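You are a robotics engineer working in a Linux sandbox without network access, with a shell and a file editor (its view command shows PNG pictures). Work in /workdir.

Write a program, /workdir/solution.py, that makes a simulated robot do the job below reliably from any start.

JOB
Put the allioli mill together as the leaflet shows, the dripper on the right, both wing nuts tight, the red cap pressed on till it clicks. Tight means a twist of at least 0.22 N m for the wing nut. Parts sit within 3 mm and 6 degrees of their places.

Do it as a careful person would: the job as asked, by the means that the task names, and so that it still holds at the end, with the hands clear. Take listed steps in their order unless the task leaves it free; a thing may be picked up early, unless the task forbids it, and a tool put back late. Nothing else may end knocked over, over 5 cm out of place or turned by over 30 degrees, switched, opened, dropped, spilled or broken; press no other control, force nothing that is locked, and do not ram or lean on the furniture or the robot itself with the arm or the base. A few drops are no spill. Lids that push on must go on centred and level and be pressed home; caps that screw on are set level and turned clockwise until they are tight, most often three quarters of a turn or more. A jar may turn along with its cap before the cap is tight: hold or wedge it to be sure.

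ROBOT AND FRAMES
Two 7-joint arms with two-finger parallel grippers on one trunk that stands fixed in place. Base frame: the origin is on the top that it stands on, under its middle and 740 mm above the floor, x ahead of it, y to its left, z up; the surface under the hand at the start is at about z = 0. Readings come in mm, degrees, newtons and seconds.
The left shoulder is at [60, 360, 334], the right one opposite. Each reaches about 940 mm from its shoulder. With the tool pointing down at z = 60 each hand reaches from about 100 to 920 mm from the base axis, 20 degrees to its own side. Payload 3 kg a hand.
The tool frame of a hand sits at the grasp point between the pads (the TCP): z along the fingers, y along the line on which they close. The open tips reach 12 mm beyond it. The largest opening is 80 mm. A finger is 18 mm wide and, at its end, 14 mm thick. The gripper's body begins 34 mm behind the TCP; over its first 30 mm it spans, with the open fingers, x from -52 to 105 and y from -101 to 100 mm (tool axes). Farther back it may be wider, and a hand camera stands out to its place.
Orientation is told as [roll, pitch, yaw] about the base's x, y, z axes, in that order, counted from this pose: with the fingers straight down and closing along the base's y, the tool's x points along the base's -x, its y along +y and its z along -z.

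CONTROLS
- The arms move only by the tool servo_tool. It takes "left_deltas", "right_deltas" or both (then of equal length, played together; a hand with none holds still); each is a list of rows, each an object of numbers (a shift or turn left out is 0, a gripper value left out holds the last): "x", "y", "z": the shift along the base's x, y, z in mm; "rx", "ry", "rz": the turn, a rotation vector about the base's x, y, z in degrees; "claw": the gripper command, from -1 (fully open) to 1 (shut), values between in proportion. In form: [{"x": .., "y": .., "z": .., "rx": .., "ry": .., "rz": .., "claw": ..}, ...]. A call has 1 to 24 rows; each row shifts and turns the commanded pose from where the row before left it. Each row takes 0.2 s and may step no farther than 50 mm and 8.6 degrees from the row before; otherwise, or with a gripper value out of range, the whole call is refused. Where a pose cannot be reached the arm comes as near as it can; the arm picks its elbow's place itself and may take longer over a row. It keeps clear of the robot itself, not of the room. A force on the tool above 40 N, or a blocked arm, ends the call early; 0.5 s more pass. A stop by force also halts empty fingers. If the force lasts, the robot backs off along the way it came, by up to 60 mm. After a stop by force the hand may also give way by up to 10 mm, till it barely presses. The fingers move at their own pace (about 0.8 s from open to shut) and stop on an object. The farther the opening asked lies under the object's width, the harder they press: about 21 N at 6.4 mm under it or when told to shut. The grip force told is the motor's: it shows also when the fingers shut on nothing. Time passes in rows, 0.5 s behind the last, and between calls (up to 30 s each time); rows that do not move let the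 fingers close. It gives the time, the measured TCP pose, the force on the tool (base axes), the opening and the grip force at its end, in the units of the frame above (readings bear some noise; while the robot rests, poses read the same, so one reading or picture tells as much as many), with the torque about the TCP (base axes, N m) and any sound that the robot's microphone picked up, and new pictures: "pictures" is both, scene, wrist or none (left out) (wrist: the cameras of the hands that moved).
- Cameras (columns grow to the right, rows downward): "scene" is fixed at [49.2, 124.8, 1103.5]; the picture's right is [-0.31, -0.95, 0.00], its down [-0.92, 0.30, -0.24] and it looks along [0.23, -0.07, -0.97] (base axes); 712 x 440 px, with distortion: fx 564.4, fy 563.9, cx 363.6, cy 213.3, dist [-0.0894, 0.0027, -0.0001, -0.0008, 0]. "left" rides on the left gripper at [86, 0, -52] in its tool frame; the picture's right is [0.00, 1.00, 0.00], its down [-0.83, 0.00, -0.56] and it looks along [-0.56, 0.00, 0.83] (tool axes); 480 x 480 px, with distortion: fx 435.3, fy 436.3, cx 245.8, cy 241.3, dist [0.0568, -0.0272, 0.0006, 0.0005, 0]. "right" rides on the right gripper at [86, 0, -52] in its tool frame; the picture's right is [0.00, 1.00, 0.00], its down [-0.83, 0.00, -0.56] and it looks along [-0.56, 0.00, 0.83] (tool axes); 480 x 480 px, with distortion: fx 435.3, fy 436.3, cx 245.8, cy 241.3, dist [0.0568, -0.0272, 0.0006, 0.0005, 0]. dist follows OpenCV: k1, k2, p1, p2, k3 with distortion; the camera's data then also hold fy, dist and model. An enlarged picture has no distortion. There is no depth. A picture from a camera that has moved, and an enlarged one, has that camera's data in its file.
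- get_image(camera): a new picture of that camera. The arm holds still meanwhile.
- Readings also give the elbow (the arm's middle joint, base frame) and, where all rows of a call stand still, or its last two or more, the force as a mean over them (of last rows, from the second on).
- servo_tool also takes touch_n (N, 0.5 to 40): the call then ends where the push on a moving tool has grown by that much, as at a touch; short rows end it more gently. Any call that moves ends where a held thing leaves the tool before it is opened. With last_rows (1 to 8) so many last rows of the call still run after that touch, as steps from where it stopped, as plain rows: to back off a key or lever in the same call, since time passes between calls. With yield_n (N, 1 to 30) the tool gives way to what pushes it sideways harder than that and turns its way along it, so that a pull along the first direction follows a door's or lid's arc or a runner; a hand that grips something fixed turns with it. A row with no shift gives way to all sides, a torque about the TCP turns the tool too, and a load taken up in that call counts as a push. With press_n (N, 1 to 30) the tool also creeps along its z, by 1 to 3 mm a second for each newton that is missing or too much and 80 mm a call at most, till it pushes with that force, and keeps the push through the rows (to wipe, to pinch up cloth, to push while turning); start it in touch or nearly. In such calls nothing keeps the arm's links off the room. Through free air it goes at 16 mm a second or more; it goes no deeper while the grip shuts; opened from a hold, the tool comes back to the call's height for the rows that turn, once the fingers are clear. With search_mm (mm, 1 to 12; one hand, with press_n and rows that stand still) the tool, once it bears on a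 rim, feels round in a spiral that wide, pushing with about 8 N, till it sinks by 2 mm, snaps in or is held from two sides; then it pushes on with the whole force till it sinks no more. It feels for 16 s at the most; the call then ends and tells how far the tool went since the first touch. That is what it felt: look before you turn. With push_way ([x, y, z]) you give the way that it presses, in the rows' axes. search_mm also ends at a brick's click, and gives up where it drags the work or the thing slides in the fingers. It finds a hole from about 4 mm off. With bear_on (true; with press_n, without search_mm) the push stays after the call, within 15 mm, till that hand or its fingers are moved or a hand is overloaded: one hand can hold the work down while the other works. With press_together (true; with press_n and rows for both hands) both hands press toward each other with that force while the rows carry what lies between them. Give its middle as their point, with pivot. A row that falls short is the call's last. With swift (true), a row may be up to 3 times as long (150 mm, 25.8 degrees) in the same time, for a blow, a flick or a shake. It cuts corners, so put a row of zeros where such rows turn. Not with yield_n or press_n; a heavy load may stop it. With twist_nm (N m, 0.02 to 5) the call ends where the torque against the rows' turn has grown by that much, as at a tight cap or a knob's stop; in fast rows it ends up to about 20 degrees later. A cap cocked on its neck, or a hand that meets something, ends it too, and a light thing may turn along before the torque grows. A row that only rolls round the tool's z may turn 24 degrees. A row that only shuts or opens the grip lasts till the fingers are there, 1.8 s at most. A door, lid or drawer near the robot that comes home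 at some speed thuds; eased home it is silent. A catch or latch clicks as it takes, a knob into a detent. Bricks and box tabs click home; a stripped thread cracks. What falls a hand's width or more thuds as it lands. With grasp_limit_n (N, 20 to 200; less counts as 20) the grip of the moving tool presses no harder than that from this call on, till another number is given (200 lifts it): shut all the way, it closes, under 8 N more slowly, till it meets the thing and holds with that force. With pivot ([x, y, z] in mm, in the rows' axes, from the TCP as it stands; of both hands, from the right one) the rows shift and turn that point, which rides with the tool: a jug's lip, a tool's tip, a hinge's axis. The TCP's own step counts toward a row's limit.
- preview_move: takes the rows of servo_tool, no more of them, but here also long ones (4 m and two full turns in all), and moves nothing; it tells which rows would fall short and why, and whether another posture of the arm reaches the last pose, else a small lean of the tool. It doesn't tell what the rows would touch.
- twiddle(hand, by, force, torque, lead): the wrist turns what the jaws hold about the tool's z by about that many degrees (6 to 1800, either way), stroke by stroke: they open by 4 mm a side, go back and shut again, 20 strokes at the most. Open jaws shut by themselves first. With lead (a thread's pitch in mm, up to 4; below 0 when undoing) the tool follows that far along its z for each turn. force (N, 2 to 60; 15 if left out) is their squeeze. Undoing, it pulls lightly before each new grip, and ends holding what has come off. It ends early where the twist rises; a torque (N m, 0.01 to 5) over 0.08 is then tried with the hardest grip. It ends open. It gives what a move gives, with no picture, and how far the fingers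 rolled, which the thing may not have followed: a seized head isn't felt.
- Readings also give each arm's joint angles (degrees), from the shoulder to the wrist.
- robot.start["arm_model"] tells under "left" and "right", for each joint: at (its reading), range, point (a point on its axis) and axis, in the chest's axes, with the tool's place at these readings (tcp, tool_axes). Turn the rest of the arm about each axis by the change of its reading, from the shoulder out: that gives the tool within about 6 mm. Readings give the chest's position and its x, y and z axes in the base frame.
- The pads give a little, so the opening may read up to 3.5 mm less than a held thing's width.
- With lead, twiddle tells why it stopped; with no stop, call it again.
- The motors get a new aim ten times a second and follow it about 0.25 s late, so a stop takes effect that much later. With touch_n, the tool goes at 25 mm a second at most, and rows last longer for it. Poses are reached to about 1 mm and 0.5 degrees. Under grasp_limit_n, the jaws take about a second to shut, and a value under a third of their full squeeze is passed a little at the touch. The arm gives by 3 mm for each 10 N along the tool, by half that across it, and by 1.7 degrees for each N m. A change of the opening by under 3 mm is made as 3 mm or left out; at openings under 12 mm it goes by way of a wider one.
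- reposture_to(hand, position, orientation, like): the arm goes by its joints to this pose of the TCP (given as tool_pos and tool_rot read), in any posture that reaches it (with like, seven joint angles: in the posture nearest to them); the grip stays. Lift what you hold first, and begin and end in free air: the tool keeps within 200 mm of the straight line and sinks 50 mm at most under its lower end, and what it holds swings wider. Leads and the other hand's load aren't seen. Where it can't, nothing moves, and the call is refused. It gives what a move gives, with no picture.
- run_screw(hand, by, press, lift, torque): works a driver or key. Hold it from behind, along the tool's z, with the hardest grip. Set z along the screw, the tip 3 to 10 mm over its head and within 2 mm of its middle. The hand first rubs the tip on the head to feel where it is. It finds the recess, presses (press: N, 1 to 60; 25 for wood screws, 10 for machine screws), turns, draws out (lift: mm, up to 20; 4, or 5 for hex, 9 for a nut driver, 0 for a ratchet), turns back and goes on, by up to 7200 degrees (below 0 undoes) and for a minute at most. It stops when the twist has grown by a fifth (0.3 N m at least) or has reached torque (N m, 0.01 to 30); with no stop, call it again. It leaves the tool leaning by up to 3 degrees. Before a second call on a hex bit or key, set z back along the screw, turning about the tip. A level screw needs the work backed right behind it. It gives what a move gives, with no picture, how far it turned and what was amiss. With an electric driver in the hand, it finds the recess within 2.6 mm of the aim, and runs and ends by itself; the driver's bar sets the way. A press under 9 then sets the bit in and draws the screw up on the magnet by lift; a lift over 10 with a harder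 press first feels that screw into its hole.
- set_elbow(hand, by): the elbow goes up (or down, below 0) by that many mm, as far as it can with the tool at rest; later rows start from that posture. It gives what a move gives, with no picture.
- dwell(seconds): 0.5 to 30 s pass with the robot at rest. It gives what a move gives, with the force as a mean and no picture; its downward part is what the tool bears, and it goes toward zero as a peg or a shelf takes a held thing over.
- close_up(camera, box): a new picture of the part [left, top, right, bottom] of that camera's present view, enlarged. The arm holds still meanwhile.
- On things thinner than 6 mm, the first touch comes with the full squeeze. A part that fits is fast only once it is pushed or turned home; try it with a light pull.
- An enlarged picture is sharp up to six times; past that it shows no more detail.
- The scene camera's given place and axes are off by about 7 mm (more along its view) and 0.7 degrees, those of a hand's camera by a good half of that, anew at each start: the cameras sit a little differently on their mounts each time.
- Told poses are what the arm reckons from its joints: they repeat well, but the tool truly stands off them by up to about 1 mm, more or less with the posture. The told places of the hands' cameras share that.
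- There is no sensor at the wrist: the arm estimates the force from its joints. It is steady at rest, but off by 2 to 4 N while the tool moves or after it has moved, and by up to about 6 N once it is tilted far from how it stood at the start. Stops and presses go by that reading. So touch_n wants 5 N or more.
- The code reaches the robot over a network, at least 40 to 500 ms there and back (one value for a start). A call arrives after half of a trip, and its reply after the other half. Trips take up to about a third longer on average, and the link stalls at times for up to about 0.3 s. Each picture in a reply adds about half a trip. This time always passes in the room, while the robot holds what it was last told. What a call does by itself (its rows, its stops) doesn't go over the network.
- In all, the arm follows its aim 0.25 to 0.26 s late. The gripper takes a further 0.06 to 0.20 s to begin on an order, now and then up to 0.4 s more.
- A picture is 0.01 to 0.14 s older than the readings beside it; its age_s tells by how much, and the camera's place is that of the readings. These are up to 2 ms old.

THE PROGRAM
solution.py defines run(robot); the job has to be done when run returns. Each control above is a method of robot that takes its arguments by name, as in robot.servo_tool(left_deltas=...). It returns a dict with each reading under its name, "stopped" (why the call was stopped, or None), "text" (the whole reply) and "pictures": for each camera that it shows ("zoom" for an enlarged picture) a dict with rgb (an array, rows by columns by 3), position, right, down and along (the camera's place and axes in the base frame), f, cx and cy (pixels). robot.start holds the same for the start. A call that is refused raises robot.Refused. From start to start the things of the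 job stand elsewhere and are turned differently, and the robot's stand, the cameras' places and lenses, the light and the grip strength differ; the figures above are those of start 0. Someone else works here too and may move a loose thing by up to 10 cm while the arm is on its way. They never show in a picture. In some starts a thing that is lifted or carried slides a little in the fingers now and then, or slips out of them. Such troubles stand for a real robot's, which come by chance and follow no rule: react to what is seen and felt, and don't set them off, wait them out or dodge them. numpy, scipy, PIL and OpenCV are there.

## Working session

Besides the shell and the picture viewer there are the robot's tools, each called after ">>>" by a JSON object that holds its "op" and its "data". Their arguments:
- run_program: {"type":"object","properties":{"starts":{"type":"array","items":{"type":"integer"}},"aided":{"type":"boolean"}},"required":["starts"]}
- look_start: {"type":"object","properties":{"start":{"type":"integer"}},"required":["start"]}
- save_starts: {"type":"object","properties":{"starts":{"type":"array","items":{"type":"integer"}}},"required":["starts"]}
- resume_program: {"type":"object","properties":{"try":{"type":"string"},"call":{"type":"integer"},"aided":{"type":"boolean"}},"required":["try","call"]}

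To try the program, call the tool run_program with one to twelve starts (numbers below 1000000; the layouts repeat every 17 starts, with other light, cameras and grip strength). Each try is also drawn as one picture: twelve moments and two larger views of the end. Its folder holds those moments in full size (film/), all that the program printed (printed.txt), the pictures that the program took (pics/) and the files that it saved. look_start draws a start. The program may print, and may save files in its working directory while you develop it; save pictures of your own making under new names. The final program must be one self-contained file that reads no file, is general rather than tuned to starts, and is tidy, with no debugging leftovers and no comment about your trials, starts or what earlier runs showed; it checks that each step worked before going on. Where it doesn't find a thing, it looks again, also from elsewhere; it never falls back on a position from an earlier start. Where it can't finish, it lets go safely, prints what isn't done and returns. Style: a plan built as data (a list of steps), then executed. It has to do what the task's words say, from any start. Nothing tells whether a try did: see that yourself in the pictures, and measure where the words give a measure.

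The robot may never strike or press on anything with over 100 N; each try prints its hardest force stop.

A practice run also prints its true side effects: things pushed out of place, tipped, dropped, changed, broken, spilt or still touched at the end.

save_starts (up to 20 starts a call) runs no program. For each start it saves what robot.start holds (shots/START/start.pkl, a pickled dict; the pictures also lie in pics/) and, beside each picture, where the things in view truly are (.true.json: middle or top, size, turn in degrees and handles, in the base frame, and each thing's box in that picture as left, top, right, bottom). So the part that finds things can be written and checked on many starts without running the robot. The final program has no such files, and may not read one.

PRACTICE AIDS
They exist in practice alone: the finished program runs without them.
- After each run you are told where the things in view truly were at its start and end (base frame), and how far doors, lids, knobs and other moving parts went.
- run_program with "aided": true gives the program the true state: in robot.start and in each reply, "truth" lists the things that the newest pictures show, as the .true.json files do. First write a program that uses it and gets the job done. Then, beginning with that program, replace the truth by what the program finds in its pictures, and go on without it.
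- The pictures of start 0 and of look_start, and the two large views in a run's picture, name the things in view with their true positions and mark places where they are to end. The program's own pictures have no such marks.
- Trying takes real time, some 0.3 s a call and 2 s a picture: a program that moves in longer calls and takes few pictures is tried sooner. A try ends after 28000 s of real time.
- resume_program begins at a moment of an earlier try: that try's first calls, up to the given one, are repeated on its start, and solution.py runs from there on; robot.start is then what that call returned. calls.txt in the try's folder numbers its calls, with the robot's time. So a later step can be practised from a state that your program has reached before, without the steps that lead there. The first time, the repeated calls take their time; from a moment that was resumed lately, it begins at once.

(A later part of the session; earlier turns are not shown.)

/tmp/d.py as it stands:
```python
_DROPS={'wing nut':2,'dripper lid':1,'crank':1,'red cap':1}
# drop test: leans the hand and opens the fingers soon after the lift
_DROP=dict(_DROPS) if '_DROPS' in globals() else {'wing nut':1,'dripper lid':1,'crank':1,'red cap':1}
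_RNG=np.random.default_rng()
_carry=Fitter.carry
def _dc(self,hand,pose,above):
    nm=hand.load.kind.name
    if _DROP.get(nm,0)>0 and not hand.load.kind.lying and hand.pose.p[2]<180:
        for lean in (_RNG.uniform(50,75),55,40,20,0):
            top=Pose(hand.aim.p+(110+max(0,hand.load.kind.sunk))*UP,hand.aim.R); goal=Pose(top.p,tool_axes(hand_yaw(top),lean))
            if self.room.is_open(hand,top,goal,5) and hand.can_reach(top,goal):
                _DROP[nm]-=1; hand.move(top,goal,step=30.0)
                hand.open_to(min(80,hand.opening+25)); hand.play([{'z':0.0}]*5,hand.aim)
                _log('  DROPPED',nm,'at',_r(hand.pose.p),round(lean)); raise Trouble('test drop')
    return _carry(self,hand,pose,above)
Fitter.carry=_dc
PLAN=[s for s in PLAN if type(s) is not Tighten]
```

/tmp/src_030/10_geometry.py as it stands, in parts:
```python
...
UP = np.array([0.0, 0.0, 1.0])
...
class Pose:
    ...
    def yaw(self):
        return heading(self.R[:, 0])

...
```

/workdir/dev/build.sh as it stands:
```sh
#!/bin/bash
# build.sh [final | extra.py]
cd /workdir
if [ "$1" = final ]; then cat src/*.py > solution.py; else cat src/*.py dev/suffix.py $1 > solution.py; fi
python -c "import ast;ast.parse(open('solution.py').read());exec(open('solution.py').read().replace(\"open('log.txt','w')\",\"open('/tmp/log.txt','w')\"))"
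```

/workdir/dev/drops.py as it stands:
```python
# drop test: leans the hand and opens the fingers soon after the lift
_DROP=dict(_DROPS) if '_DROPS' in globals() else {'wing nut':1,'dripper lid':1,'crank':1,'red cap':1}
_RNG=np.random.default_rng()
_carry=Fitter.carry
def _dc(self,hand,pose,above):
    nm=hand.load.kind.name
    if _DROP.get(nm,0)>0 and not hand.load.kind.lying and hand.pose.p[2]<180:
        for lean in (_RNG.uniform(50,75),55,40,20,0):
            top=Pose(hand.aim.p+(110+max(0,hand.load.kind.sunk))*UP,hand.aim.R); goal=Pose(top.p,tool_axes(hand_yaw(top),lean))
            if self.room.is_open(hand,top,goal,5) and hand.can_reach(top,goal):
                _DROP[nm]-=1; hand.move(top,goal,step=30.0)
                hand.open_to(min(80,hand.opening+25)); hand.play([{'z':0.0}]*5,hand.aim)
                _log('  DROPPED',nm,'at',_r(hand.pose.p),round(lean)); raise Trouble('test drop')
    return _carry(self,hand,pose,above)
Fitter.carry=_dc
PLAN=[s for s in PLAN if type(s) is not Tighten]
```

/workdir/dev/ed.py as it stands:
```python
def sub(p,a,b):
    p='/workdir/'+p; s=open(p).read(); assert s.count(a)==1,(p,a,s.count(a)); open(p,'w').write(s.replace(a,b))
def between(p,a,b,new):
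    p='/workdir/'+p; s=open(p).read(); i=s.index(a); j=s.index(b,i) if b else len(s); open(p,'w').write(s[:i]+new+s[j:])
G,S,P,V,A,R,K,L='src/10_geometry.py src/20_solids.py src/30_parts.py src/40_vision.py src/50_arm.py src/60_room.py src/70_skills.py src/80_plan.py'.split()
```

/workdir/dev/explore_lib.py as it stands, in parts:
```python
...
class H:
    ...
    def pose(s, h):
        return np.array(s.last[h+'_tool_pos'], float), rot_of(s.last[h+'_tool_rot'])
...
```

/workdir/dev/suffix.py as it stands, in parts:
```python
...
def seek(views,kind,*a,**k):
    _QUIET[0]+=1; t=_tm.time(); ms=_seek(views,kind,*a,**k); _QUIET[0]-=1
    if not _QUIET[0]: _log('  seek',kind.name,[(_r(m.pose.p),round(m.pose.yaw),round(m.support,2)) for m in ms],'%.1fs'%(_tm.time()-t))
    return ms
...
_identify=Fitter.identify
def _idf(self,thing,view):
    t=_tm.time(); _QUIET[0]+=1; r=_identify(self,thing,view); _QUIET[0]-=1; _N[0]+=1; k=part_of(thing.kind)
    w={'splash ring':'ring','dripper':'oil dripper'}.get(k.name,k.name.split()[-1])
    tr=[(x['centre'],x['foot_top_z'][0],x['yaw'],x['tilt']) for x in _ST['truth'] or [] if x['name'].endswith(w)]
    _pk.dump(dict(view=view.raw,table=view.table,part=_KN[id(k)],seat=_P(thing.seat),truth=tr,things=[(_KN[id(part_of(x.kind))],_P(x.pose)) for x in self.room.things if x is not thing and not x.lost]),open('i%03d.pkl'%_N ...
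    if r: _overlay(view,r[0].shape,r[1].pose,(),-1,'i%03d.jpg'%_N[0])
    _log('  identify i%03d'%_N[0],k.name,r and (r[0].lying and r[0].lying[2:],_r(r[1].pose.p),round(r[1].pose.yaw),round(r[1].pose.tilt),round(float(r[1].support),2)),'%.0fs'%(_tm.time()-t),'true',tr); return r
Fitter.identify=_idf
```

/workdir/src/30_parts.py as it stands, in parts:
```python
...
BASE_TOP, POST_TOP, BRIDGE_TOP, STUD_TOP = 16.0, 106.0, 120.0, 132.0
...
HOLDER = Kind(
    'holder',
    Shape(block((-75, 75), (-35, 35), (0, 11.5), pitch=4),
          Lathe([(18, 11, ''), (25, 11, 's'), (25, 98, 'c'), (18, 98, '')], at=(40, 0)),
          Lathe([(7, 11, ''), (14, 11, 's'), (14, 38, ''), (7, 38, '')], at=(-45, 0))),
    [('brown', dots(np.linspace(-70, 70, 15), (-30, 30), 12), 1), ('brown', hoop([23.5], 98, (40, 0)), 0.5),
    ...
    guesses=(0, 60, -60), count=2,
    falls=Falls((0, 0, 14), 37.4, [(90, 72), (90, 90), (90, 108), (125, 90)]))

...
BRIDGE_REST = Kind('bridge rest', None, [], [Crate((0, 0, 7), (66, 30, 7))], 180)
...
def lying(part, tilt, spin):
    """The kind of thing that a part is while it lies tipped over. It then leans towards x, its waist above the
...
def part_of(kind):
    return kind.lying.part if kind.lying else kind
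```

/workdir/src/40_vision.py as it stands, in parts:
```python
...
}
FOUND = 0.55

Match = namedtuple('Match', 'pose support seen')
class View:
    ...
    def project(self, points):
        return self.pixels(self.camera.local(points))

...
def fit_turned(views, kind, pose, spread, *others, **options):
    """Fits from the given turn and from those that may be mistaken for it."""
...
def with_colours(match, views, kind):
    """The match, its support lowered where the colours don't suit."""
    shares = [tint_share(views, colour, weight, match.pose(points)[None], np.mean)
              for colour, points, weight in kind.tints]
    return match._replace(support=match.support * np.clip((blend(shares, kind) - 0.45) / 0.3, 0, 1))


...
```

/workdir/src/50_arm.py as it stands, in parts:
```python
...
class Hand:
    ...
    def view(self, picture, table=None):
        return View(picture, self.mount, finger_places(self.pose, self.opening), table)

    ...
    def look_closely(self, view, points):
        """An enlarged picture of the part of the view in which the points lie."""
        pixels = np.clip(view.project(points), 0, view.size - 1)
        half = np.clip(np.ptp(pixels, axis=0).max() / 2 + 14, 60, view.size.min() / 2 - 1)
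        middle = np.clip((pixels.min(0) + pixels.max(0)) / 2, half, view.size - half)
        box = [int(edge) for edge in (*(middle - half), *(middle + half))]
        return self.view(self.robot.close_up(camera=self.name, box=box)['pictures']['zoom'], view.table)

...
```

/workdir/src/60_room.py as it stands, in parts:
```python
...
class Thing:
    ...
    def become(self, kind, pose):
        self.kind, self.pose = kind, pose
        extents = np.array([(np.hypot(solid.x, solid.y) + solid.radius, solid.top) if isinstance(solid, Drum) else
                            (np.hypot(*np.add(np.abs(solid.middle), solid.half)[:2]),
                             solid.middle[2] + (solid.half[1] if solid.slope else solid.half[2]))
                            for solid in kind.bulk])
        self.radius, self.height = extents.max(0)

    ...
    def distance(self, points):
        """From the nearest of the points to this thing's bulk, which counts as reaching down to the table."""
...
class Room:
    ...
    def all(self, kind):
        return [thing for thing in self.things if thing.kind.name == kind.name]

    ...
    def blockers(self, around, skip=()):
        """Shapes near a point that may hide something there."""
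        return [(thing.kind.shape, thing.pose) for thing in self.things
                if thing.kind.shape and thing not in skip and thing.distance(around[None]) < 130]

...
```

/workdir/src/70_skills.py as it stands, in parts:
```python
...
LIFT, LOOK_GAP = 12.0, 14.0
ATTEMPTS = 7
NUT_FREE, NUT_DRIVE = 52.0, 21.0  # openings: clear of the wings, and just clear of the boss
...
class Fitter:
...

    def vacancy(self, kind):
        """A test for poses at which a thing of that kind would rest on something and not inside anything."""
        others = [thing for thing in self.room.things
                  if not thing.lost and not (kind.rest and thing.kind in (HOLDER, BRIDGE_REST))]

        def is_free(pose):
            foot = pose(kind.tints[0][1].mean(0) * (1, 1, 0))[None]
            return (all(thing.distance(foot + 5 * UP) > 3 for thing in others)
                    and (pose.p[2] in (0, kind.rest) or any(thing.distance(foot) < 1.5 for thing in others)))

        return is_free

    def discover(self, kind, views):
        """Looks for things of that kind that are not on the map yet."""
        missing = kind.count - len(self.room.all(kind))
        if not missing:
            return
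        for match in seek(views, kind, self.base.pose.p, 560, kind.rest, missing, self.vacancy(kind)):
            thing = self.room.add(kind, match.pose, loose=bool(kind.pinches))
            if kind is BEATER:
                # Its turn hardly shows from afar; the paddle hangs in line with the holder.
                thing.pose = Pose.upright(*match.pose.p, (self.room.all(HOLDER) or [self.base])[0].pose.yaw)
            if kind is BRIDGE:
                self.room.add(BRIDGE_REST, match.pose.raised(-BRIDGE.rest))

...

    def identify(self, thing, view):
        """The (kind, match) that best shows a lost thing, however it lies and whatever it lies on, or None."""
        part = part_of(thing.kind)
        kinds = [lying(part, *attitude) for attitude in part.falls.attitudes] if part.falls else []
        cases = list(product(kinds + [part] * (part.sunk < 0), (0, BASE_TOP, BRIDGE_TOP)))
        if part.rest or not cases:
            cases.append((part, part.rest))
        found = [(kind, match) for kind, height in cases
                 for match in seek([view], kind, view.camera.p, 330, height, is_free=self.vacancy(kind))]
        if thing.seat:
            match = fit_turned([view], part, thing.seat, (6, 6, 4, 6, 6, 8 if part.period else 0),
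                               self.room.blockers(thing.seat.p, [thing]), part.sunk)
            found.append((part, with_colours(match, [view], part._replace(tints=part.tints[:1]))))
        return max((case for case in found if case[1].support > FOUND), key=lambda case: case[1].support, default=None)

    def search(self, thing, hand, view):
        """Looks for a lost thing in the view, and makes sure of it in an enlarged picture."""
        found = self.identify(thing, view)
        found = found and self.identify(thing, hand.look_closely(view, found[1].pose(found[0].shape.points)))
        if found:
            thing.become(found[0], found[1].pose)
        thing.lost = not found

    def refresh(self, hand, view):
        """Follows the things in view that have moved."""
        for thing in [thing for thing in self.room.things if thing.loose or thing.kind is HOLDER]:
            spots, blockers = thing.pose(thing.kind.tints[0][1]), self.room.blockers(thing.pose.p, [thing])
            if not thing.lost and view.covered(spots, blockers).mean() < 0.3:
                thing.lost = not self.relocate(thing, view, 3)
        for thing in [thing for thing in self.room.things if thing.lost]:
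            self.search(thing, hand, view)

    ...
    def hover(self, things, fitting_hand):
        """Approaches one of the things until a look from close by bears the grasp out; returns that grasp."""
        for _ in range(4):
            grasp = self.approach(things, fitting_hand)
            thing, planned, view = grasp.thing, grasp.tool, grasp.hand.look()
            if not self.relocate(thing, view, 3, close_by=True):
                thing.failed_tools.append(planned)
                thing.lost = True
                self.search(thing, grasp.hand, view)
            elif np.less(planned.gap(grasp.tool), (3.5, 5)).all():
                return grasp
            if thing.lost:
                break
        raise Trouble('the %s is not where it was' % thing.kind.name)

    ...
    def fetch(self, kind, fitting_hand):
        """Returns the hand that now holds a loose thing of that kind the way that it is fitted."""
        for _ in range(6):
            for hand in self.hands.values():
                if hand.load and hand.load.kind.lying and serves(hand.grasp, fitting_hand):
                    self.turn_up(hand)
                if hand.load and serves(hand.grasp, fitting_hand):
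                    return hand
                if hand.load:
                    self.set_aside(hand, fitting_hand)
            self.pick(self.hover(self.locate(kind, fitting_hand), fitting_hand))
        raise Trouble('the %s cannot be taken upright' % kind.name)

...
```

```bash
cd /workdir && cat > dev/rec.sh <<'E'
#!/bin/bash
# rec.sh RUN: the story from the first drop on
cd /workdir; sed -n '/DROPPED\|left the tool; the commanded pose is now the measured one$/,$p' runs/$1*/log.txt | grep -E ">>|DROPPED|identify|approach|STOP heard" | grep -v -E "short|CHECK" | sed -e 's/np.float64//g; s/, /,/g; s/  */ /g; s/wing nut/nut/g; s/.pinch.,/p/; s/.yaw.,/y/; s/.lean.,/l/; s/.open.,//' | cut -c1-${W:-170} | head -${2:-60}
E
chmod +x dev/rec.sh; for s in 127 128 131; do echo == $s; dev/rec.sh 036_start$s 42; done
```

```text
== 127
[128 170] DROPPED nut at [420.4,-158.7,136.1] 72
[128 170] >> left nut: test drop
[134 178] identify i049 nut (None,[473.2,-224.9,0.0],131,0,0.77) 3s true [([255.0,-190.0,11.0],0.0,-77.0,0),([471.0,-225.0,11.0],0.0,126.0,180)]
[135 178] identify i050 nut None 4s true [([255.0,-190.0,11.0],0.0,-77.0,0),([471.0,-225.0,11.0],0.0,126.0,180)]
[138 188] identify i058 nut (None,[470.9,-226.9,0.0],125,0,0.85) 2s true [([255.0,-190.0,11.0],0.0,-77.0,0),([471.0,-225.0,11.0],0.0,126.0,180)]
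[139 188] identify i059 nut None 5s true [([255.0,-190.0,11.0],0.0,-77.0,0),([471.0,-225.0,11.0],0.0,126.0,180)]
[142 196] identify i064 nut (None,[471.9,-230.9,0.0],132,0,0.71) 5s true [([255.0,-190.0,11.0],0.0,-77.0,0),([471.0,-225.0,11.0],0.0,126.0,180)]
[143 196] identify i065 nut None 5s true [([255.0,-190.0,11.0],0.0,-77.0,0),([471.0,-225.0,11.0],0.0,126.0,180)]
[146 206] identify i071 nut (None,[474.6,-226.2,0.0],129,0,0.74) 6s true [([255.0,-190.0,11.0],0.0,-77.0,0),([471.0,-225.0,11.0],0.0,126.0,180)]
[147 206] identify i072 nut None 4s true [([255.0,-190.0,11.0],0.0,-77.0,0),([471.0,-225.0,11.0],0.0,126.0,180)]
[150 214] identify i077 nut (None,[475.4,-230.5,0.0],129,0,0.69) 4s true [([255.0,-190.0,11.0],0.0,-77.0,0),([471.0,-225.0,11.0],0.0,126.0,180)]
[151 214] identify i078 nut None 5s true [([255.0,-190.0,11.0],0.0,-77.0,0),([471.0,-225.0,11.0],0.0,126.0,180)]
[156 230] identify i081 nut (None,[470.2,-234.0,0.0],117,0,0.83) 5s true [([255.0,-190.0,11.0],0.0,-77.0,0),([471.0,-225.0,11.0],0.0,126.0,180)]
[157 230] identify i082 nut (None,[470.8,-233.6,0.0],103,0,0.58) 8s true [([255.0,-190.0,11.0],0.0,-77.0,0),([471.0,-225.0,11.0],0.0,126.0,180)]
[162 247] approach ('nut','right',None,p3,y0,l15,(47.4),'room 10.6 strain 0.00') 4.8s
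[163 247] identify i086 nut None 3s true [([255.0,-190.0,11.0],0.0,-77.0,0),([471.0,-225.0,11.0],0.0,126.0,180)]
[163 247] >> left nut: the nut is not where it was
[166 253] identify i094 nut (None,[472.9,-225.0,0.0],132,0,0.79) 4s true [([255.0,-190.0,11.0],0.0,-77.0,0),([471.0,-225.0,11.0],0.0,126.0,180)]
[167 253] identify i095 nut None 8s true [([255.0,-190.0,11.0],0.0,-77.0,0),([471.0,-225.0,11.0],0.0,126.0,180)]
[170 262] identify i103 nut (None,[470.9,-227.0,0.0],128,0,0.82) 3s true [([255.0,-190.0,11.0],0.0,-77.0,0),([471.0,-225.0,11.0],0.0,126.0,180)]
[171 262] identify i104 nut (None,[471.9,-226.6,0.0],132,0,0.56) 3s true [([255.0,-190.0,11.0],0.0,-77.0,0),([471.0,-225.0,11.0],0.0,126.0,180)]
[176 277] approach ('nut','left',None,p0,y-76,l0,(31.0),'room 17.9 strain 0.41') 5.0s
[187 291] DROPPED nut at [255.4,-191.1,135.4] 20
[187 291] >> left nut: test drop
[193 300] identify i116 nut ((90,90),[241.9,-128.6,0.0],-143,1,0.91) 4s true [([245.0,-125.0,9.0],-1.0,127.0,90),([471.0,-225.0,11.0],0.0,126.0,180)]
[194 300] identify i117 nut ((90,90),[243.2,-128.6,0.1],-143,5,0.93) 9s true [([245.0,-125.0,9.0],-1.0,127.0,90),([471.0,-225.0,11.0],0.0,126.0,180)]
[197 315] approach ('nut','right',None,p3,y30,l15,(47.4),'room 11.1 strain 0.00') 4.1s
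[198 315] identify i121 nut None 5s true [([245.0,-125.0,9.0],-1.0,127.0,90),([471.0,-225.0,11.0],0.0,126.0,180)]
[198 315] >> left nut: the nut is not where it was
[201 323] identify i129 nut ((90,90),[245.1,-135.2,15.9],-143,5,0.92) 5s true [([245.0,-125.0,9.0],-1.0,127.0,90),([471.0,-225.0,11.0],0.0,126.0,180)]
[202 323] identify i130 nut ((90,108),[245.1,-132.3,15.7],-144,11,0.78) 8s true [([245.0,-125.0,9.0],-1.0,127.0,90),([471.0,-225.0,11.0],0.0,126.0,180)]
[207 345] approach ('nut','left',(90,108),p2,y-75,l30,(56.4),'room 10.1 strain 0.18') 6.0s
[208 345] identify i134 nut ((90,72),[241.7,-126.0,15.7],-143,3,0.59) 5s true [([245.0,-125.0,9.0],-1.0,127.0,90),([471.0,-225.0,11.0],0.0,126.0,180)]
[209 345] identify i135 nut None 14s true [([245.0,-125.0,9.0],-1.0,127.0,90),([471.0,-225.0,11.0],0.0,126.0,180)]
[209 345] >> left nut: the nut is not where it was
[214 366] identify i142 nut ((90,108),[244.1,-133.2,16.0],-144,11,0.92) 7s true [([245.0,-125.0,9.0],-1.0,127.0,90),([471.0,-225.0,11.0],0.0,126.0,180)]
[215 366] identify i143 nut ((90,108),[244.0,-133.0,15.7],-144,11,0.7) 11s true [([245.0,-125.0,9.0],-1.0,127.0,90),([471.0,-225.0,11.0],0.0,126.0,180)]
[220 388] approach ('nut','left',(90,108),p2,y-90,l15,(56.4),'room 6.7 strain 0.18') 5.6s
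[224 392] approach ('nut','left',(90,108),p2,y-90,l15,(56.4),'room 7.9 strain 0.14') 2.8s
[225 392] identify i150 nut ((90,72),[241.7,-123.2,15.8],-143,8,0.64) 8s true [([245.0,-125.0,9.0],-1.0,127.0,90),([471.0,-225.0,11.0],0.0,126.0,180)]
[226 392] identify i151 nut None 17s true [([245.0,-125.0,9.0],-1.0,127.0,90),([471.0,-225.0,11.0],0.0,126.0,180)]
[226 392] >> left nut: the nut is not where it was
== 128
[128 175] DROPPED nut at [237.0,-178.8,136.4] 20
[128 175] >> left nut: test drop
[134 183] identify i048 nut (None,[224.7,-107.0,0.0],90,0,0.8) 3s true [([189.0,-125.0,11.0],0.0,-78.0,0),([227.0,-113.0,11.0],0.0,94.0,180)]
[135 183] identify i049 nut (None,[225.0,-106.7,0.0],103,0,0.55) 10s true [([189.0,-125.0,11.0],0.0,-78.0,0),([227.0,-113.0,11.0],0.0,94.0,180)]
[138 201] approach ('nut','right',None,p3,y45,l15,(47.4),'room 12.3 strain 0.47') 7.2s
[139 201] identify i053 nut (None,[139.5,-147.0,0.0],106,0,0.93) 6s true [([136.0,-151.0,11.0],0.0,-73.0,0),([227.0,-113.0,11.0],0.0,94.0,180)]
[140 201] identify i054 nut (None,[129.1,-152.0,0.0],106,0,0.67) 12s true [([130.0,-154.0,11.0],0.0,-73.0,0),([227.0,-113.0,11.0],0.0,94.0,180)]
[145 227] approach ('nut','right',None,p2,y16,l42,51.4,'room 8.3 strain 0.00') 10.3s
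[158 243] DROPPED nut at [130.2,-152.6,140.3] 59
[158 243] >> left nut: test drop
[162 248] identify i066 nut None 5s true [([37.0,-154.0,11.0],0.0,-72.0,0),([227.0,-113.0,11.0],0.0,94.0,180)]
[165 252] identify i074 nut (None,[36.0,-151.7,0.0],108,0,0.94) 4s true [([37.0,-154.0,11.0],0.0,-72.0,0),([227.0,-113.0,11.0],0.0,94.0,180)]
[166 252] identify i075 nut (None,[36.3,-151.4,0.0],107,0,0.93) 11s true [([37.0,-154.0,11.0],0.0,-72.0,0),([227.0,-113.0,11.0],0.0,94.0,180)]
[171 279] approach ('nut','left',None,p3,y45,l0,(77.4),'room 7.0 strain 1.41') 16.5s
[172 279] identify i079 nut None 2s true [([37.0,-154.0,11.0],0.0,-72.0,0),([227.0,-113.0,11.0],0.0,94.0,180)]
[172 279] >> left nut: the nut is not where it was
[180 294] identify i086 nut (None,[224.7,-106.9,0.0],82,0,0.77) 5s true [([37.0,-154.0,11.0],0.0,-72.0,0),([227.0,-113.0,11.0],0.0,94.0,180)]
[181 294] identify i087 nut None 9s true [([227.0,-113.0,11.0],0.0,94.0,180)]
[184 308] identify i091 nut (None,[224.5,-112.3,0.0],87,0,0.79) 5s true [([37.0,-154.0,11.0],0.0,-72.0,0),([227.0,-113.0,11.0],0.0,94.0,180)]
[185 308] identify i092 nut (None,[225.2,-112.6,0.0],88,0,0.65) 10s true [([37.0,-154.0,11.0],0.0,-72.0,0),([227.0,-113.0,11.0],0.0,94.0,180)]
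[190 334] approach ('nut','left',None,p3,y-105,l30,(62.4),'room 2.5 strain 0.10') 13.9s
[214 371] approach ('nut','right',None,p0,y34,l0,(31.0),'room 16.4 strain 0.00') 6.5s
[215 371] identify i107 nut None 5s true [([37.0,-154.0,11.0],0.0,-72.0,0),([425.0,-124.0,12.0],0.0,-141.0,178)]
[215 371] >> left nut: the nut is not where it was
[218 378] identify i114 nut (None,[426.5,-118.8,0.0],34,0,0.81) 5s true [([37.0,-154.0,11.0],0.0,-72.0,0),([425.0,-124.0,12.0],0.0,-141.0,178)]
[219 378] identify i115 nut (None,[354.2,-111.6,0.0],59,0,0.62) 7s true [([37.0,-154.0,11.0],0.0,-72.0,0),([425.0,-124.0,12.0],0.0,-141.0,178)]
[222 398] approach ('nut','right',None,p3,y-225,l-20,(77.4),'room 3.4 strain 0.00') 13.3s
[223 398] identify i119 nut None 10s true [([37.0,-154.0,11.0],0.0,-72.0,0),([425.0,-124.0,12.0],0.0,-141.0,178)]
[223 398] >> left nut: the nut is not where it was
[226 410] identify i126 nut (None,[426.7,-119.3,0.0],32,0,0.79) 6s true [([37.0,-154.0,11.0],0.0,-72.0,0),([425.0,-124.0,12.0],0.0,-141.0,178)]
[227 410] identify i127 nut (None,[354.3,-112.7,0.0],59,0,0.63) 5s true [([37.0,-154.0,11.0],0.0,-72.0,0),([425.0,-124.0,12.0],0.0,-141.0,178)]
[230 429] approach ('nut','right',None,p3,y-225,l-20,(77.4),'room 3.4 strain 0.00') 12.4s
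[231 429] identify i131 nut None 5s true [([37.0,-154.0,11.0],0.0,-72.0,0),([425.0,-124.0,12.0],0.0,-141.0,178)]
[231 429] >> left nut: the nut is not where it was
[234 440] identify i138 nut (None,[426.9,-118.9,0.0],33,0,0.8) 2s true [([37.0,-154.0,11.0],0.0,-72.0,0),([425.0,-124.0,12.0],0.0,-141.0,178)]
[235 440] identify i139 nut (None,[354.5,-110.7,0.0],59,0,0.58) 6s true [([37.0,-154.0,11.0],0.0,-72.0,0),([425.0,-124.0,12.0],0.0,-141.0,178)]
[238 459] approach ('nut','right',None,p3,y-225,l-20,(77.4),'room 3.7 strain 0.00') 10.9s
[239 459] identify i143 nut ((90,90),[263.6,142.7,1.0],-153,4,0.64) 10s true [([37.0,-154.0,11.0],0.0,-72.0,0),([425.0,-124.0,12.0],0.0,-141.0,178)]
[240 459] identify i144 nut None 3s true [([37.0,-154.0,11.0],0.0,-72.0,0),([425.0,-124.0,12.0],0.0,-141.0,178)]
[240 459] >> left nut: the nut is not where it was
[240 459] >> gave up at the step "left nut"
[242 474] >> Not done: left nut,right nut,beater,dripper,dripper lid,crank,red cap,crank to the left
== 131
[131 183] DROPPED nut at [251.2,-204.0,135.9] 20
[131 183] >> left nut: test drop
[139 197] identify i049 nut ((125,90),[439.9,-88.2,0.0],-112,2,0.72) 8s true [([294.0,-179.0,18.0],0.0,40.0,138),([292.0,-174.0,11.0],0.0,-86.0,0)]
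[140 197] identify i050 nut None 8s true [([294.0,-179.0,18.0],0.0,40.0,138),([292.0,-174.0,11.0],0.0,-86.0,0)]
[143 207] identify i058 nut ((90,90),[328.5,-25.8,120.1],-147,3,0.7) 2s true [([294.0,-179.0,18.0],0.0,40.0,138),([292.0,-174.0,11.0],0.0,-86.0,0)]
[144 207] identify i059 nut None 11s true [([294.0,-179.0,18.0],0.0,40.0,138),([292.0,-174.0,11.0],0.0,-86.0,0)]
[147 220] identify i065 nut ((90,108),[324.6,-5.3,119.9],180,7,0.59) 4s true [([294.0,-179.0,18.0],0.0,40.0,138),([292.0,-174.0,11.0],0.0,-86.0,0)]
[148 220] identify i066 nut None 7s true [([294.0,-179.0,18.0],0.0,40.0,138),([292.0,-174.0,11.0],0.0,-86.0,0)]
[151 232] identify i073 nut None 4s true [([294.0,-179.0,18.0],0.0,40.0,138),([292.0,-174.0,11.0],0.0,-86.0,0)]
[154 237] identify i078 nut ((90,90),[305.1,-153.7,-0.2],-4,5,0.79) 5s true [([294.0,-179.0,18.0],0.0,40.0,138),([292.0,-174.0,11.0],0.0,-86.0,0)]
[155 237] identify i079 nut None 4s true [([294.0,-179.0,18.0],0.0,40.0,138),([292.0,-174.0,11.0],0.0,-86.0,0)]
[158 247] identify i085 nut ((125,90),[301.9,3.3,120.1],-16,3,0.65) 7s true [([294.0,-179.0,18.0],0.0,40.0,138),([292.0,-174.0,11.0],0.0,-86.0,0)]
[159 247] identify i086 nut None 13s true [([294.0,-179.0,18.0],0.0,40.0,138),([292.0,-174.0,11.0],0.0,-86.0,0)]
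[164 267] identify i089 nut None 4s true [([294.0,-179.0,18.0],0.0,40.0,138),([292.0,-174.0,11.0],0.0,-86.0,0)]
[169 275] identify i093 nut ((90,90),[298.1,-157.5,-0.2],-39,5,0.83) 7s true [([294.0,-179.0,18.0],0.0,40.0,138),([292.0,-174.0,11.0],0.0,-86.0,0)]
[170 275] identify i094 nut (None,[293.4,-170.5,0.0],94,0,0.65) 3s true [([294.0,-179.0,18.0],0.0,40.0,138),([292.0,-174.0,11.0],0.0,-86.0,0)]
[173 292] approach ('nut','right',None,p0,y-251,l0,(31.0),'room 7.2 strain 1.91') 3.6s
[181 305] >> left nut: the nut is not between the fingers
[193 328] approach ('nut','left',None,p0,y-232,l-10,(31.0),'room 10.1 strain 0.35') 4.7s
[194 328] identify i110 nut None 3s true [([289.0,-180.0,15.0],-1.0,54.0,166),([286.0,-180.0,11.0],0.0,-78.0,0)]
[194 328] >> left nut: the nut is not where it was
[200 342] identify i118 nut ((125,90),[435.3,-88.0,-0.1],-74,1,0.68) 4s true [([289.0,-180.0,15.0],-1.0,54.0,166),([286.0,-180.0,11.0],0.0,-78.0,0)]
[201 342] identify i119 nut None 5s true [([289.0,-180.0,15.0],-1.0,54.0,166),([286.0,-180.0,11.0],0.0,-78.0,0)]
[204 351] identify i125 nut ((90,108),[337.7,-25.9,120.1],-20,2,0.67) 4s true [([289.0,-180.0,15.0],-1.0,54.0,166),([286.0,-180.0,11.0],0.0,-78.0,0)]
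[205 351] identify i126 nut None 8s true [([289.0,-180.0,15.0],-1.0,54.0,166),([286.0,-180.0,11.0],0.0,-78.0,0)]
[208 364] identify i131 nut ((90,72),[324.8,7.1,120.1],178,6,0.64) 4s true [([289.0,-180.0,15.0],-1.0,54.0,166),([286.0,-180.0,11.0],0.0,-78.0,0)]
[209 364] identify i132 nut None 7s true [([289.0,-180.0,15.0],-1.0,54.0,166),([286.0,-180.0,11.0],0.0,-78.0,0)]
[212 374] identify i139 nut None 2s true [([289.0,-180.0,15.0],-1.0,54.0,166),([286.0,-180.0,11.0],0.0,-78.0,0)]
[215 379] identify i145 nut ((90,72),[302.8,-0.4,120.0],16,2,0.59) 6s true [([289.0,-180.0,15.0],-1.0,54.0,166),([286.0,-180.0,11.0],0.0,-78.0,0)]
[216 379] identify i146 nut None 13s true [([289.0,-180.0,15.0],-1.0,54.0,166),([286.0,-180.0,11.0],0.0,-78.0,0)]
[221 399] identify i149 nut ((90,108),[275.8,-6.9,120.0],0,2,0.62) 3s true [([289.0,-180.0,15.0],-1.0,54.0,166),([286.0,-180.0,11.0],0.0,-78.0,0)]
[222 399] identify i150 nut None 6s true [([289.0,-180.0,15.0],-1.0,54.0,166),([286.0,-180.0,11.0],0.0,-78.0,0)]
[227 412] identify i155 nut ((125,90),[290.2,-178.1,-0.3],11,5,0.78) 6s true [([289.0,-180.0,15.0],-1.0,54.0,166),([286.0,-180.0,11.0],0.0,-78.0,0)]
[228 412] identify i156 nut None 11s true [([289.0,-180.0,15.0],-1.0,54.0,166),([286.0,-180.0,11.0],0.0,-78.0,0)]
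[233 428] identify i160 nut ((90,90),[574.6,29.2,119.8],67,4,0.7) 4s true [([289.0,-180.0,15.0],-1.0,54.0,166),([286.0,-180.0,11.0],0.0,-78.0,0)]
[234 428] identify i161 nut ((90,90),[574.5,28.8,119.8],66,2,0.55) 4s true [([289.0,-180.0,15.0],-1.0,54.0,166),([286.0,-180.0,11.0],0.0,-78.0,0)]
[237 441] approach ('nut','left',None,p0,y-59,l0,(31.0),'room 11.2 strain 0.37') 5.0s
[249 459] DROPPED nut at [283.8,-179.4,135.9] 20
[249 459] >> left nut: test drop
[255 467] identify i172 nut (None,[284.9,-176.4,0.0],138,0,0.84) 5s true [([284.0,-180.0,15.0],1.0,69.0,172),([285.0,-180.0,11.0],0.0,-38.0,0)]
[256 467] identify i173 nut (None,[286.5,-177.0,0.0],141,0,0.69) 7s true [([284.0,-180.0,15.0],1.0,69.0,172),([285.0,-180.0,11.0],0.0,-38.0,0)]
[261 490] approach ('nut','left',None,p3,y-150,l15,(47.4),'room 16.3 strain 0.35') 6.9s
```

```bash
cd /workdir && python - <<'E'
exec(open('dev/ed.py').read())
sub(P,"(90, 108), (125, 90)]))","(90, 108), (125, 90), (180, 90)]))")
sub(K,"or any(thing.distance(foot) < 1.5 for thing in others)))","or any(thing.distance(foot) < 1.5 and not thing.loose\n                                                            for thing in others)))")
between(K,"    def vacancy(","    def discover(",'''    def vacancy(self, kind):
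        """A test for poses at which a thing of that kind would rest on something and not inside anything."""
        others = [thing for thing in self.room.things
                  if not thing.lost and not (kind.rest and thing.kind in (HOLDER, BRIDGE_REST))]

        def is_free(pose):
            foot = pose(kind.tints[0][1].mean(0) * (1, 1, 0))[None]
            borne = any(thing.distance(foot) < 1.5 for thing in others if not thing.loose)
            return (borne or pose.p[2] in (0, kind.rest)) and all(thing.distance(foot + 5 * UP) > 3 for thing in others)

        return is_free

''')
between(K,"    def identify(","    def refresh(",'''    def identify(self, thing, view):
        """The (kind, match) that may show a lost thing, however it lies and whatever it lies on, the best first."""
        part = part_of(thing.kind)
        kinds = [lying(part, *attitude) for attitude in part.falls.attitudes] if part.falls else []
        cases = list(product(kinds + [part] * (part.sunk < 0), (0, BASE_TOP, BRIDGE_TOP)))
        if part.rest or not cases:
            cases.append((part, part.rest))
        found = [(kind, match) for kind, height in cases
                 for match in seek([view], kind, view.camera.p, 330, height, is_free=self.vacancy(kind))]
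        if thing.seat:
            match = fit_turned([view], part, thing.seat, (6, 6, 4, 6, 6, 8 if part.period else 0),
                               self.room.blockers(thing.seat.p, [thing]), part.sunk)
            found.append((part, with_colours(match, [view], part._replace(tints=part.tints[:1]))))
        return sorted((case for case in found if case[1].support > FOUND), key=lambda case: -case[1].support)

    def search(self, thing, hand, view):
        """Looks for a lost thing in the view, and makes sure of it in an enlarged picture."""
        thing.lost, tried = True, []
        for kind, match in self.identify(thing, view):
            points = match.pose(kind.shape.points)
            middle = view.project(points.mean(0))
            if len(tried) < 3 and all(np.linalg.norm(middle - other) > 30 for other in tried):
                tried.append(middle)
                for kind, match in self.identify(thing, hand.look_closely(view, points))[:1]:
                    if match.support > SURE:
                        thing.become(kind, match.pose)
                        thing.lost = False
                        return

''')
sub(V,"FOUND = 0.55\n","FOUND, SURE = 0.55, 0.67  # shares of a shape's edges that have to show\n")
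sub(K,"""                thing.failed_tools.append(planned)
                thing.lost = True
""","""                thing.failed_tools.append(planned)
""")
sub(K,"ATTEMPTS = 7","ATTEMPTS = 10")
sub(K,"        for _ in range(6):\n            for hand","        for _ in range(ATTEMPTS):\n            for hand")
s=open('dev/suffix.py').read()
s=s.replace("t=_tm.time(); _QUIET[0]+=1; r=_identify(self,thing,view);","t=_tm.time(); _QUIET[0]+=1; rr=_identify(self,thing,view); r=rr and rr[0];").replace("'true',tr); return r","'true',[x for x in tr if x[3]>20 or x[0][2]<100]); return rr")
open('dev/suffix.py','w').write(s)
s=open('dev/drops.py').read()
s=s.replace("(_RNG.uniform(50,75),55,40,20,0)","(_RNG.uniform(25,60),40,20,0)").replace("110+max","_RNG.uniform(60,110)+max")
open('dev/drops.py','w').write(s)
E
echo "_DROPS={'wing nut':2,'dripper lid':1,'crank':1,'red cap':1}" > /tmp/d.py; cat dev/drops.py >> /tmp/d.py; dev/build.sh /tmp/d.py; W=200 dev/rec.sh 036_start129 100 | grep -v "identify" | tail -28
```

```text
[335 585] approach ('nut','right',(90,108),p0,y-141,l-20,53.4,'room 15.3 strain 0.34') 4.7s
[366 644] approach ('nut','right',None,p0,y-139,l0,(31.0),'room 13.8 strain 0.37') 4.1s
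[387 670] >> beater
[393 678] approach ('beater','right',None,p0,y45,l0,38,'room 8.0 strain 0.00') 1.4s
[410 703] >> dripper
[416 711] approach ('dripper','right',None,p0,y60,l0,56,'room 25.0 strain 0.00') 1.4s
[433 733] >> dripper lid
[442 749] approach ('dripper lid','left',None,p0,y-165,l-10,(29.0),'room 19.0 strain 0.33') 4.1s
[454 765] DROPPED dripper lid at [210.8,-172.1,147.4] 0
[454 765] >> dripper lid: test drop
[468 792] approach ('dripper lid','left',None,p0,y-60,l15,(29.0),'room 13.3 strain 0.30') 3.8s
[490 822] approach ('dripper lid','right',None,p0,y15,l0,(29.0),'room 25.0 strain 0.00') 1.3s
[511 847] >> crank
[517 856] approach ('crank','right',None,p1,y0,l42,35,'room 20.4 strain 0.00') 1.3s
[528 871] DROPPED crank at [210.3,-234.4,152.6] 68
[528 871] >> crank: test drop
[536 892] approach ('crank','right',(90,90),p1,y81,l42,35,'room 13.4 strain 2.75') 2.5s
[559 943] approach ('crank','right',None,p1,y90,l0,35,'room 20.8 strain 0.00') 3.5s
[578 973] approach ('crank','right',None,p0,y-207,l0,38,'room 5.3 strain 0.00') 2.2s
[594 993] >> red cap
[600 1002] approach ('red cap','right',None,p0,y75,l0,(32.0),'room 25.0 strain 0.36') 1.7s
[611 1016] DROPPED red cap at [340.4,-192.4,136.0] 55
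[611 1016] >> red cap: test drop
[621 1032] approach ('red cap','right',(90,0),p2,y0,l0,(37.0),'room 19.6 strain 0.00') 1.8s
[642 1072] approach ('red cap','right',(90,0),p0,y61,l-20,34,'room 18.3 strain 0.00') 2.0s
[664 1105] approach ('red cap','right',None,p0,y90,l0,(32.0),'room 25.0 strain 0.00') 2.7s
[682 1128] >> crank to the left
[687 1134] >> The mill is put together.
```

>>> {"op": "run_program", "data": {"starts": [127,128,133,134], "aided": true}}

```text
start 127: the program ran to its end; ended at 649 s after 441 calls; force stops 8, the hardest at 48 N; side effects: none; picture: runs/037_start127/film.png
truly, at the start (base frame, mm): small yellow mortar middle [320.0, 205.0, 31.0], turned -103.0 degrees; splash ring middle [245.0, 347.0, 13.0], turned -91.0 degrees; mill bridge middle [435.0, 234.0, 21.0], turned -91.0 degrees; amber oil dripper middle [417.0, -241.0, 47.0], turned -95.0 degrees; dripper lid middle [330.0, -176.0, 12.0], turned -108.0 degrees; beater middle [410.0, -325.0, 97.0], turned -95.0 degrees; green crank middle [280.0, -377.0, 20.0], turned -99.0 degrees; wing nut middle [255.0, -190.0, 11.0], turned -77.0 degrees; wing nut middle [421.0, -157.0, 11.0], turned -54.0 degrees; red hub cap middle [284.0, -267.0, 9.0], turned -109.0 degrees; allioli mill leaflet middle [612.0, 41.0, 133.0], turned -94.0 degrees; bridge rest middle [435.0, 234.0, 7.0], turned -91.0 degrees; beater holder middle [413.0, -285.0, 49.0], turned -95.0 degrees
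truly, at the end (base frame, mm): small yellow mortar middle [300.0, 0.0, 49.0], turned -117.0 degrees; splash ring middle [301.0, 0.0, 86.0], turned -137.0 degrees; mill bridge middle [300.0, -1.0, 113.0], turned -90.0 degrees; amber oil dripper middle [300.0, -36.0, 129.0], turned -66.0 degrees; dripper lid middle [369.0, -233.0, 12.0], turned 3.0 degrees; beater middle [300.0, -1.0, 119.0], turned -90.0 degrees; green crank middle [280.0, -377.0, 20.0], turned -99.0 degrees; wing nut middle [300.0, 85.0, 137.0], turned -33.0 degrees; wing nut middle [300.0, -85.0, 137.0], turned -32.0 degrees; red hub cap middle [278.0, -267.0, 9.0], turned -111.0 degrees
left wing nut: test drop
left wing nut: test drop
dripper lid: test drop
dripper lid: the right hand was stopped: stopped in row 9 (right hand): the force on the tool passed its limit at 40 N (the readin
dripper lid: the right hand was stopped: stopped in row 4 (right hand): the force on the tool passed its limit at 40 N (the readin
dripper lid: the right hand was stopped: stopped in row 4 (right hand): the force on the tool passed its limit at 40 N (the readin
dripper lid: the right hand was stopped: stopped in row 4 (right hand): the force on the tool passed its limit at 40 N (the readin
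dripper lid: the fingers met something beside the dripper lid
dripper lid: the right hand was stopped: stopped in row 11 (right hand): the force on the tool passed its limit at 40 N (the readi
dripper lid: the right hand was stopped: stopped in row 11 (right hand): the force on the tool passed its limit at 40 N (the readi
dripper lid: the right hand was stopped: stopped in row 11 (right hand): the force on the tool passed its limit at 48 N (the readi
dripper lid: the right hand was stopped: stopped in row 11 (right hand): the force on the tool passed its limit at 43 N (the readi
gave up at the step "dripper lid"
Not done: dripper lid, crank, red cap, crank to the left

start 128: the program ran to its end; ended at 4686 s after 2324 calls; force stops 0; side effects: none; picture: runs/037_start128/film.png
truly, at the start (base frame, mm): mill bridge middle [515.0, 276.0, 21.0], turned -57.0 degrees; amber oil dripper middle [402.0, -226.0, 47.0], turned -88.0 degrees; dripper lid middle [314.0, -263.0, 12.0], turned -92.0 degrees; beater middle [405.0, -311.0, 97.0], turned -88.0 degrees; green crank middle [315.0, -346.0, 20.0], turned -138.0 degrees; wing nut middle [237.0, -179.0, 11.0], turned -76.0 degrees; red hub cap middle [242.0, -339.0, 9.0], turned -80.0 degrees; bridge rest middle [515.0, 276.0, 7.0], turned -57.0 degrees; allioli mill leaflet middle [585.0, -91.0, 133.0], turned -82.0 degrees; beater holder middle [404.0, -271.0, 49.0], turned -88.0 degrees
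truly, at the end (base frame, mm): small yellow mortar middle [300.0, 0.0, 49.0], turned -101.0 degrees; splash ring middle [301.0, -1.0, 86.0], turned -127.0 degrees; mill bridge middle [300.0, 0.0, 113.0], turned -90.0 degrees; amber oil dripper middle [402.0, -226.0, 47.0], turned -88.0 degrees; dripper lid middle [314.0, -263.0, 12.0], turned -92.0 degrees; beater middle [405.0, -311.0, 97.0], turned -88.0 degrees; green crank middle [315.0, -346.0, 20.0], turned -138.0 degrees; wing nut middle [272.0, 226.0, 8.0], turned 91.0 degrees; wing nut middle [426.0, 222.0, 8.0], turned -118.0 degrees; red hub cap middle [242.0, -339.0, 9.0], turned -80.0 degrees
left wing nut: test drop
left wing nut: the wing nut is not where it was
left wing nut: test drop
left wing nut: the wing nut cannot be taken upright
left wing nut: the wing nut cannot be taken upright
left wing nut: the wing nut cannot be taken upright
left wing nut: the wing nut cannot be taken upright
left wing nut: the wing nut cannot be taken upright
left wing nut: the wing nut cannot be taken upright
left wing nut: the wing nut cannot be taken upright
gave up at the step "left wing nut"
Not done: left wing nut, right wing nut, beater, dripper, dripper lid, crank, red cap, crank to the left

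start 133: the program ran to its end; ended at 873 s after 589 calls; force stops 0; side effects: none; picture: runs/037_start133/film.png
truly, at the start (base frame, mm): small yellow mortar middle [239.0, 215.0, 31.0], turned -60.0 degrees; splash ring middle [270.0, 377.0, 13.0], turned -113.0 degrees; mill bridge middle [430.0, 276.0, 21.0], turned -98.0 degrees; amber oil dripper middle [499.0, -231.0, 47.0], turned -91.0 degrees; dripper lid middle [325.0, -261.0, 12.0], turned -121.0 degrees; beater middle [498.0, -316.0, 97.0], turned -91.0 degrees; green crank middle [267.0, -397.0, 20.0], turned -118.0 degrees; wing nut middle [427.0, -159.0, 11.0], turned -48.0 degrees; red hub cap middle [382.0, -216.0, 9.0], turned -102.0 degrees; beater holder middle [498.0, -276.0, 49.0], turned -91.0 degrees; allioli mill leaflet middle [588.0, 59.0, 133.0], turned -89.0 degrees; bridge rest middle [430.0, 276.0, 7.0], turned -98.0 degrees
truly, at the end (base frame, mm): small yellow mortar middle [300.0, 1.0, 49.0], turned 46.0 degrees; splash ring middle [300.0, 1.0, 86.0], turned 171.0 degrees; mill bridge middle [301.0, 0.0, 113.0], turned -90.0 degrees; amber oil dripper middle [301.0, -36.0, 129.0], turned -61.0 degrees; dripper lid middle [302.0, -35.0, 165.0], turned -75.0 degrees; beater middle [301.0, -1.0, 119.0], turned -90.0 degrees; green crank middle [301.0, 24.0, 200.0], turned -90.0 degrees; wing nut middle [300.0, 85.0, 137.0], turned 0.0 degrees; wing nut middle [300.0, -85.0, 137.0], turned 164.0 degrees; red hub cap middle [301.0, -1.0, 200.0], turned 49.0 degrees
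left wing nut: test drop
left wing nut: test drop
dripper lid: test drop
crank: test drop
red cap: test drop
The mill is put together.

start 134: the program ran to its end; ended at 1074 s after 666 calls; force stops 1, the hardest at 40 N; side effects: none; picture: runs/037_start134/film.png
truly, at the start (base frame, mm): small yellow mortar middle [310.0, 227.0, 31.0], turned -79.0 degrees; splash ring middle [329.0, 385.0, 13.0], turned -78.0 degrees; mill bridge middle [532.0, 235.0, 21.0], turned -101.0 degrees; amber oil dripper middle [418.0, -242.0, 47.0], turned -98.0 degrees; dripper lid middle [255.0, -192.0, 12.0], turned -56.0 degrees; beater middle [406.0, -326.0, 97.0], turned -98.0 degrees; green crank middle [221.0, -398.0, 20.0], turned -89.0 degrees; wing nut middle [132.0, -134.0, 11.0], turned -119.0 degrees; wing nut middle [418.0, -66.0, 11.0], turned -100.0 degrees; red hub cap middle [336.0, -243.0, 9.0], turned -79.0 degrees; allioli mill leaflet middle [605.0, -108.0, 133.0], turned -95.0 degrees; beater holder middle [412.0, -286.0, 49.0], turned -98.0 degrees; bridge rest middle [532.0, 235.0, 7.0], turned -101.0 degrees
truly, at the end (base frame, mm): small yellow mortar middle [301.0, 0.0, 49.0], turned -110.0 degrees; splash ring middle [301.0, 0.0, 86.0], turned -139.0 degrees; mill bridge middle [300.0, 1.0, 113.0], turned -90.0 degrees; amber oil dripper middle [301.0, -35.0, 129.0], turned -69.0 degrees; dripper lid middle [301.0, -35.0, 165.0], turned -59.0 degrees; beater middle [301.0, 1.0, 119.0], turned -89.0 degrees; green crank middle [300.0, 25.0, 200.0], turned -89.0 degrees; wing nut middle [300.0, 85.0, 137.0], turned 29.0 degrees; wing nut middle [300.0, -85.0, 137.0], turned 180.0 degrees; red hub cap middle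 [301.0, 1.0, 200.0], turned -108.0 degrees
left wing nut: test drop
left wing nut: test drop
dripper lid: test drop
crank: test drop
crank: the crank is not where it was
crank: the crank is not between the fingers
red cap: the right hand was stopped: stopped in row 7 (right hand): the arm was blocked (arm near the robot's body); the commanded
The mill is put together.
```

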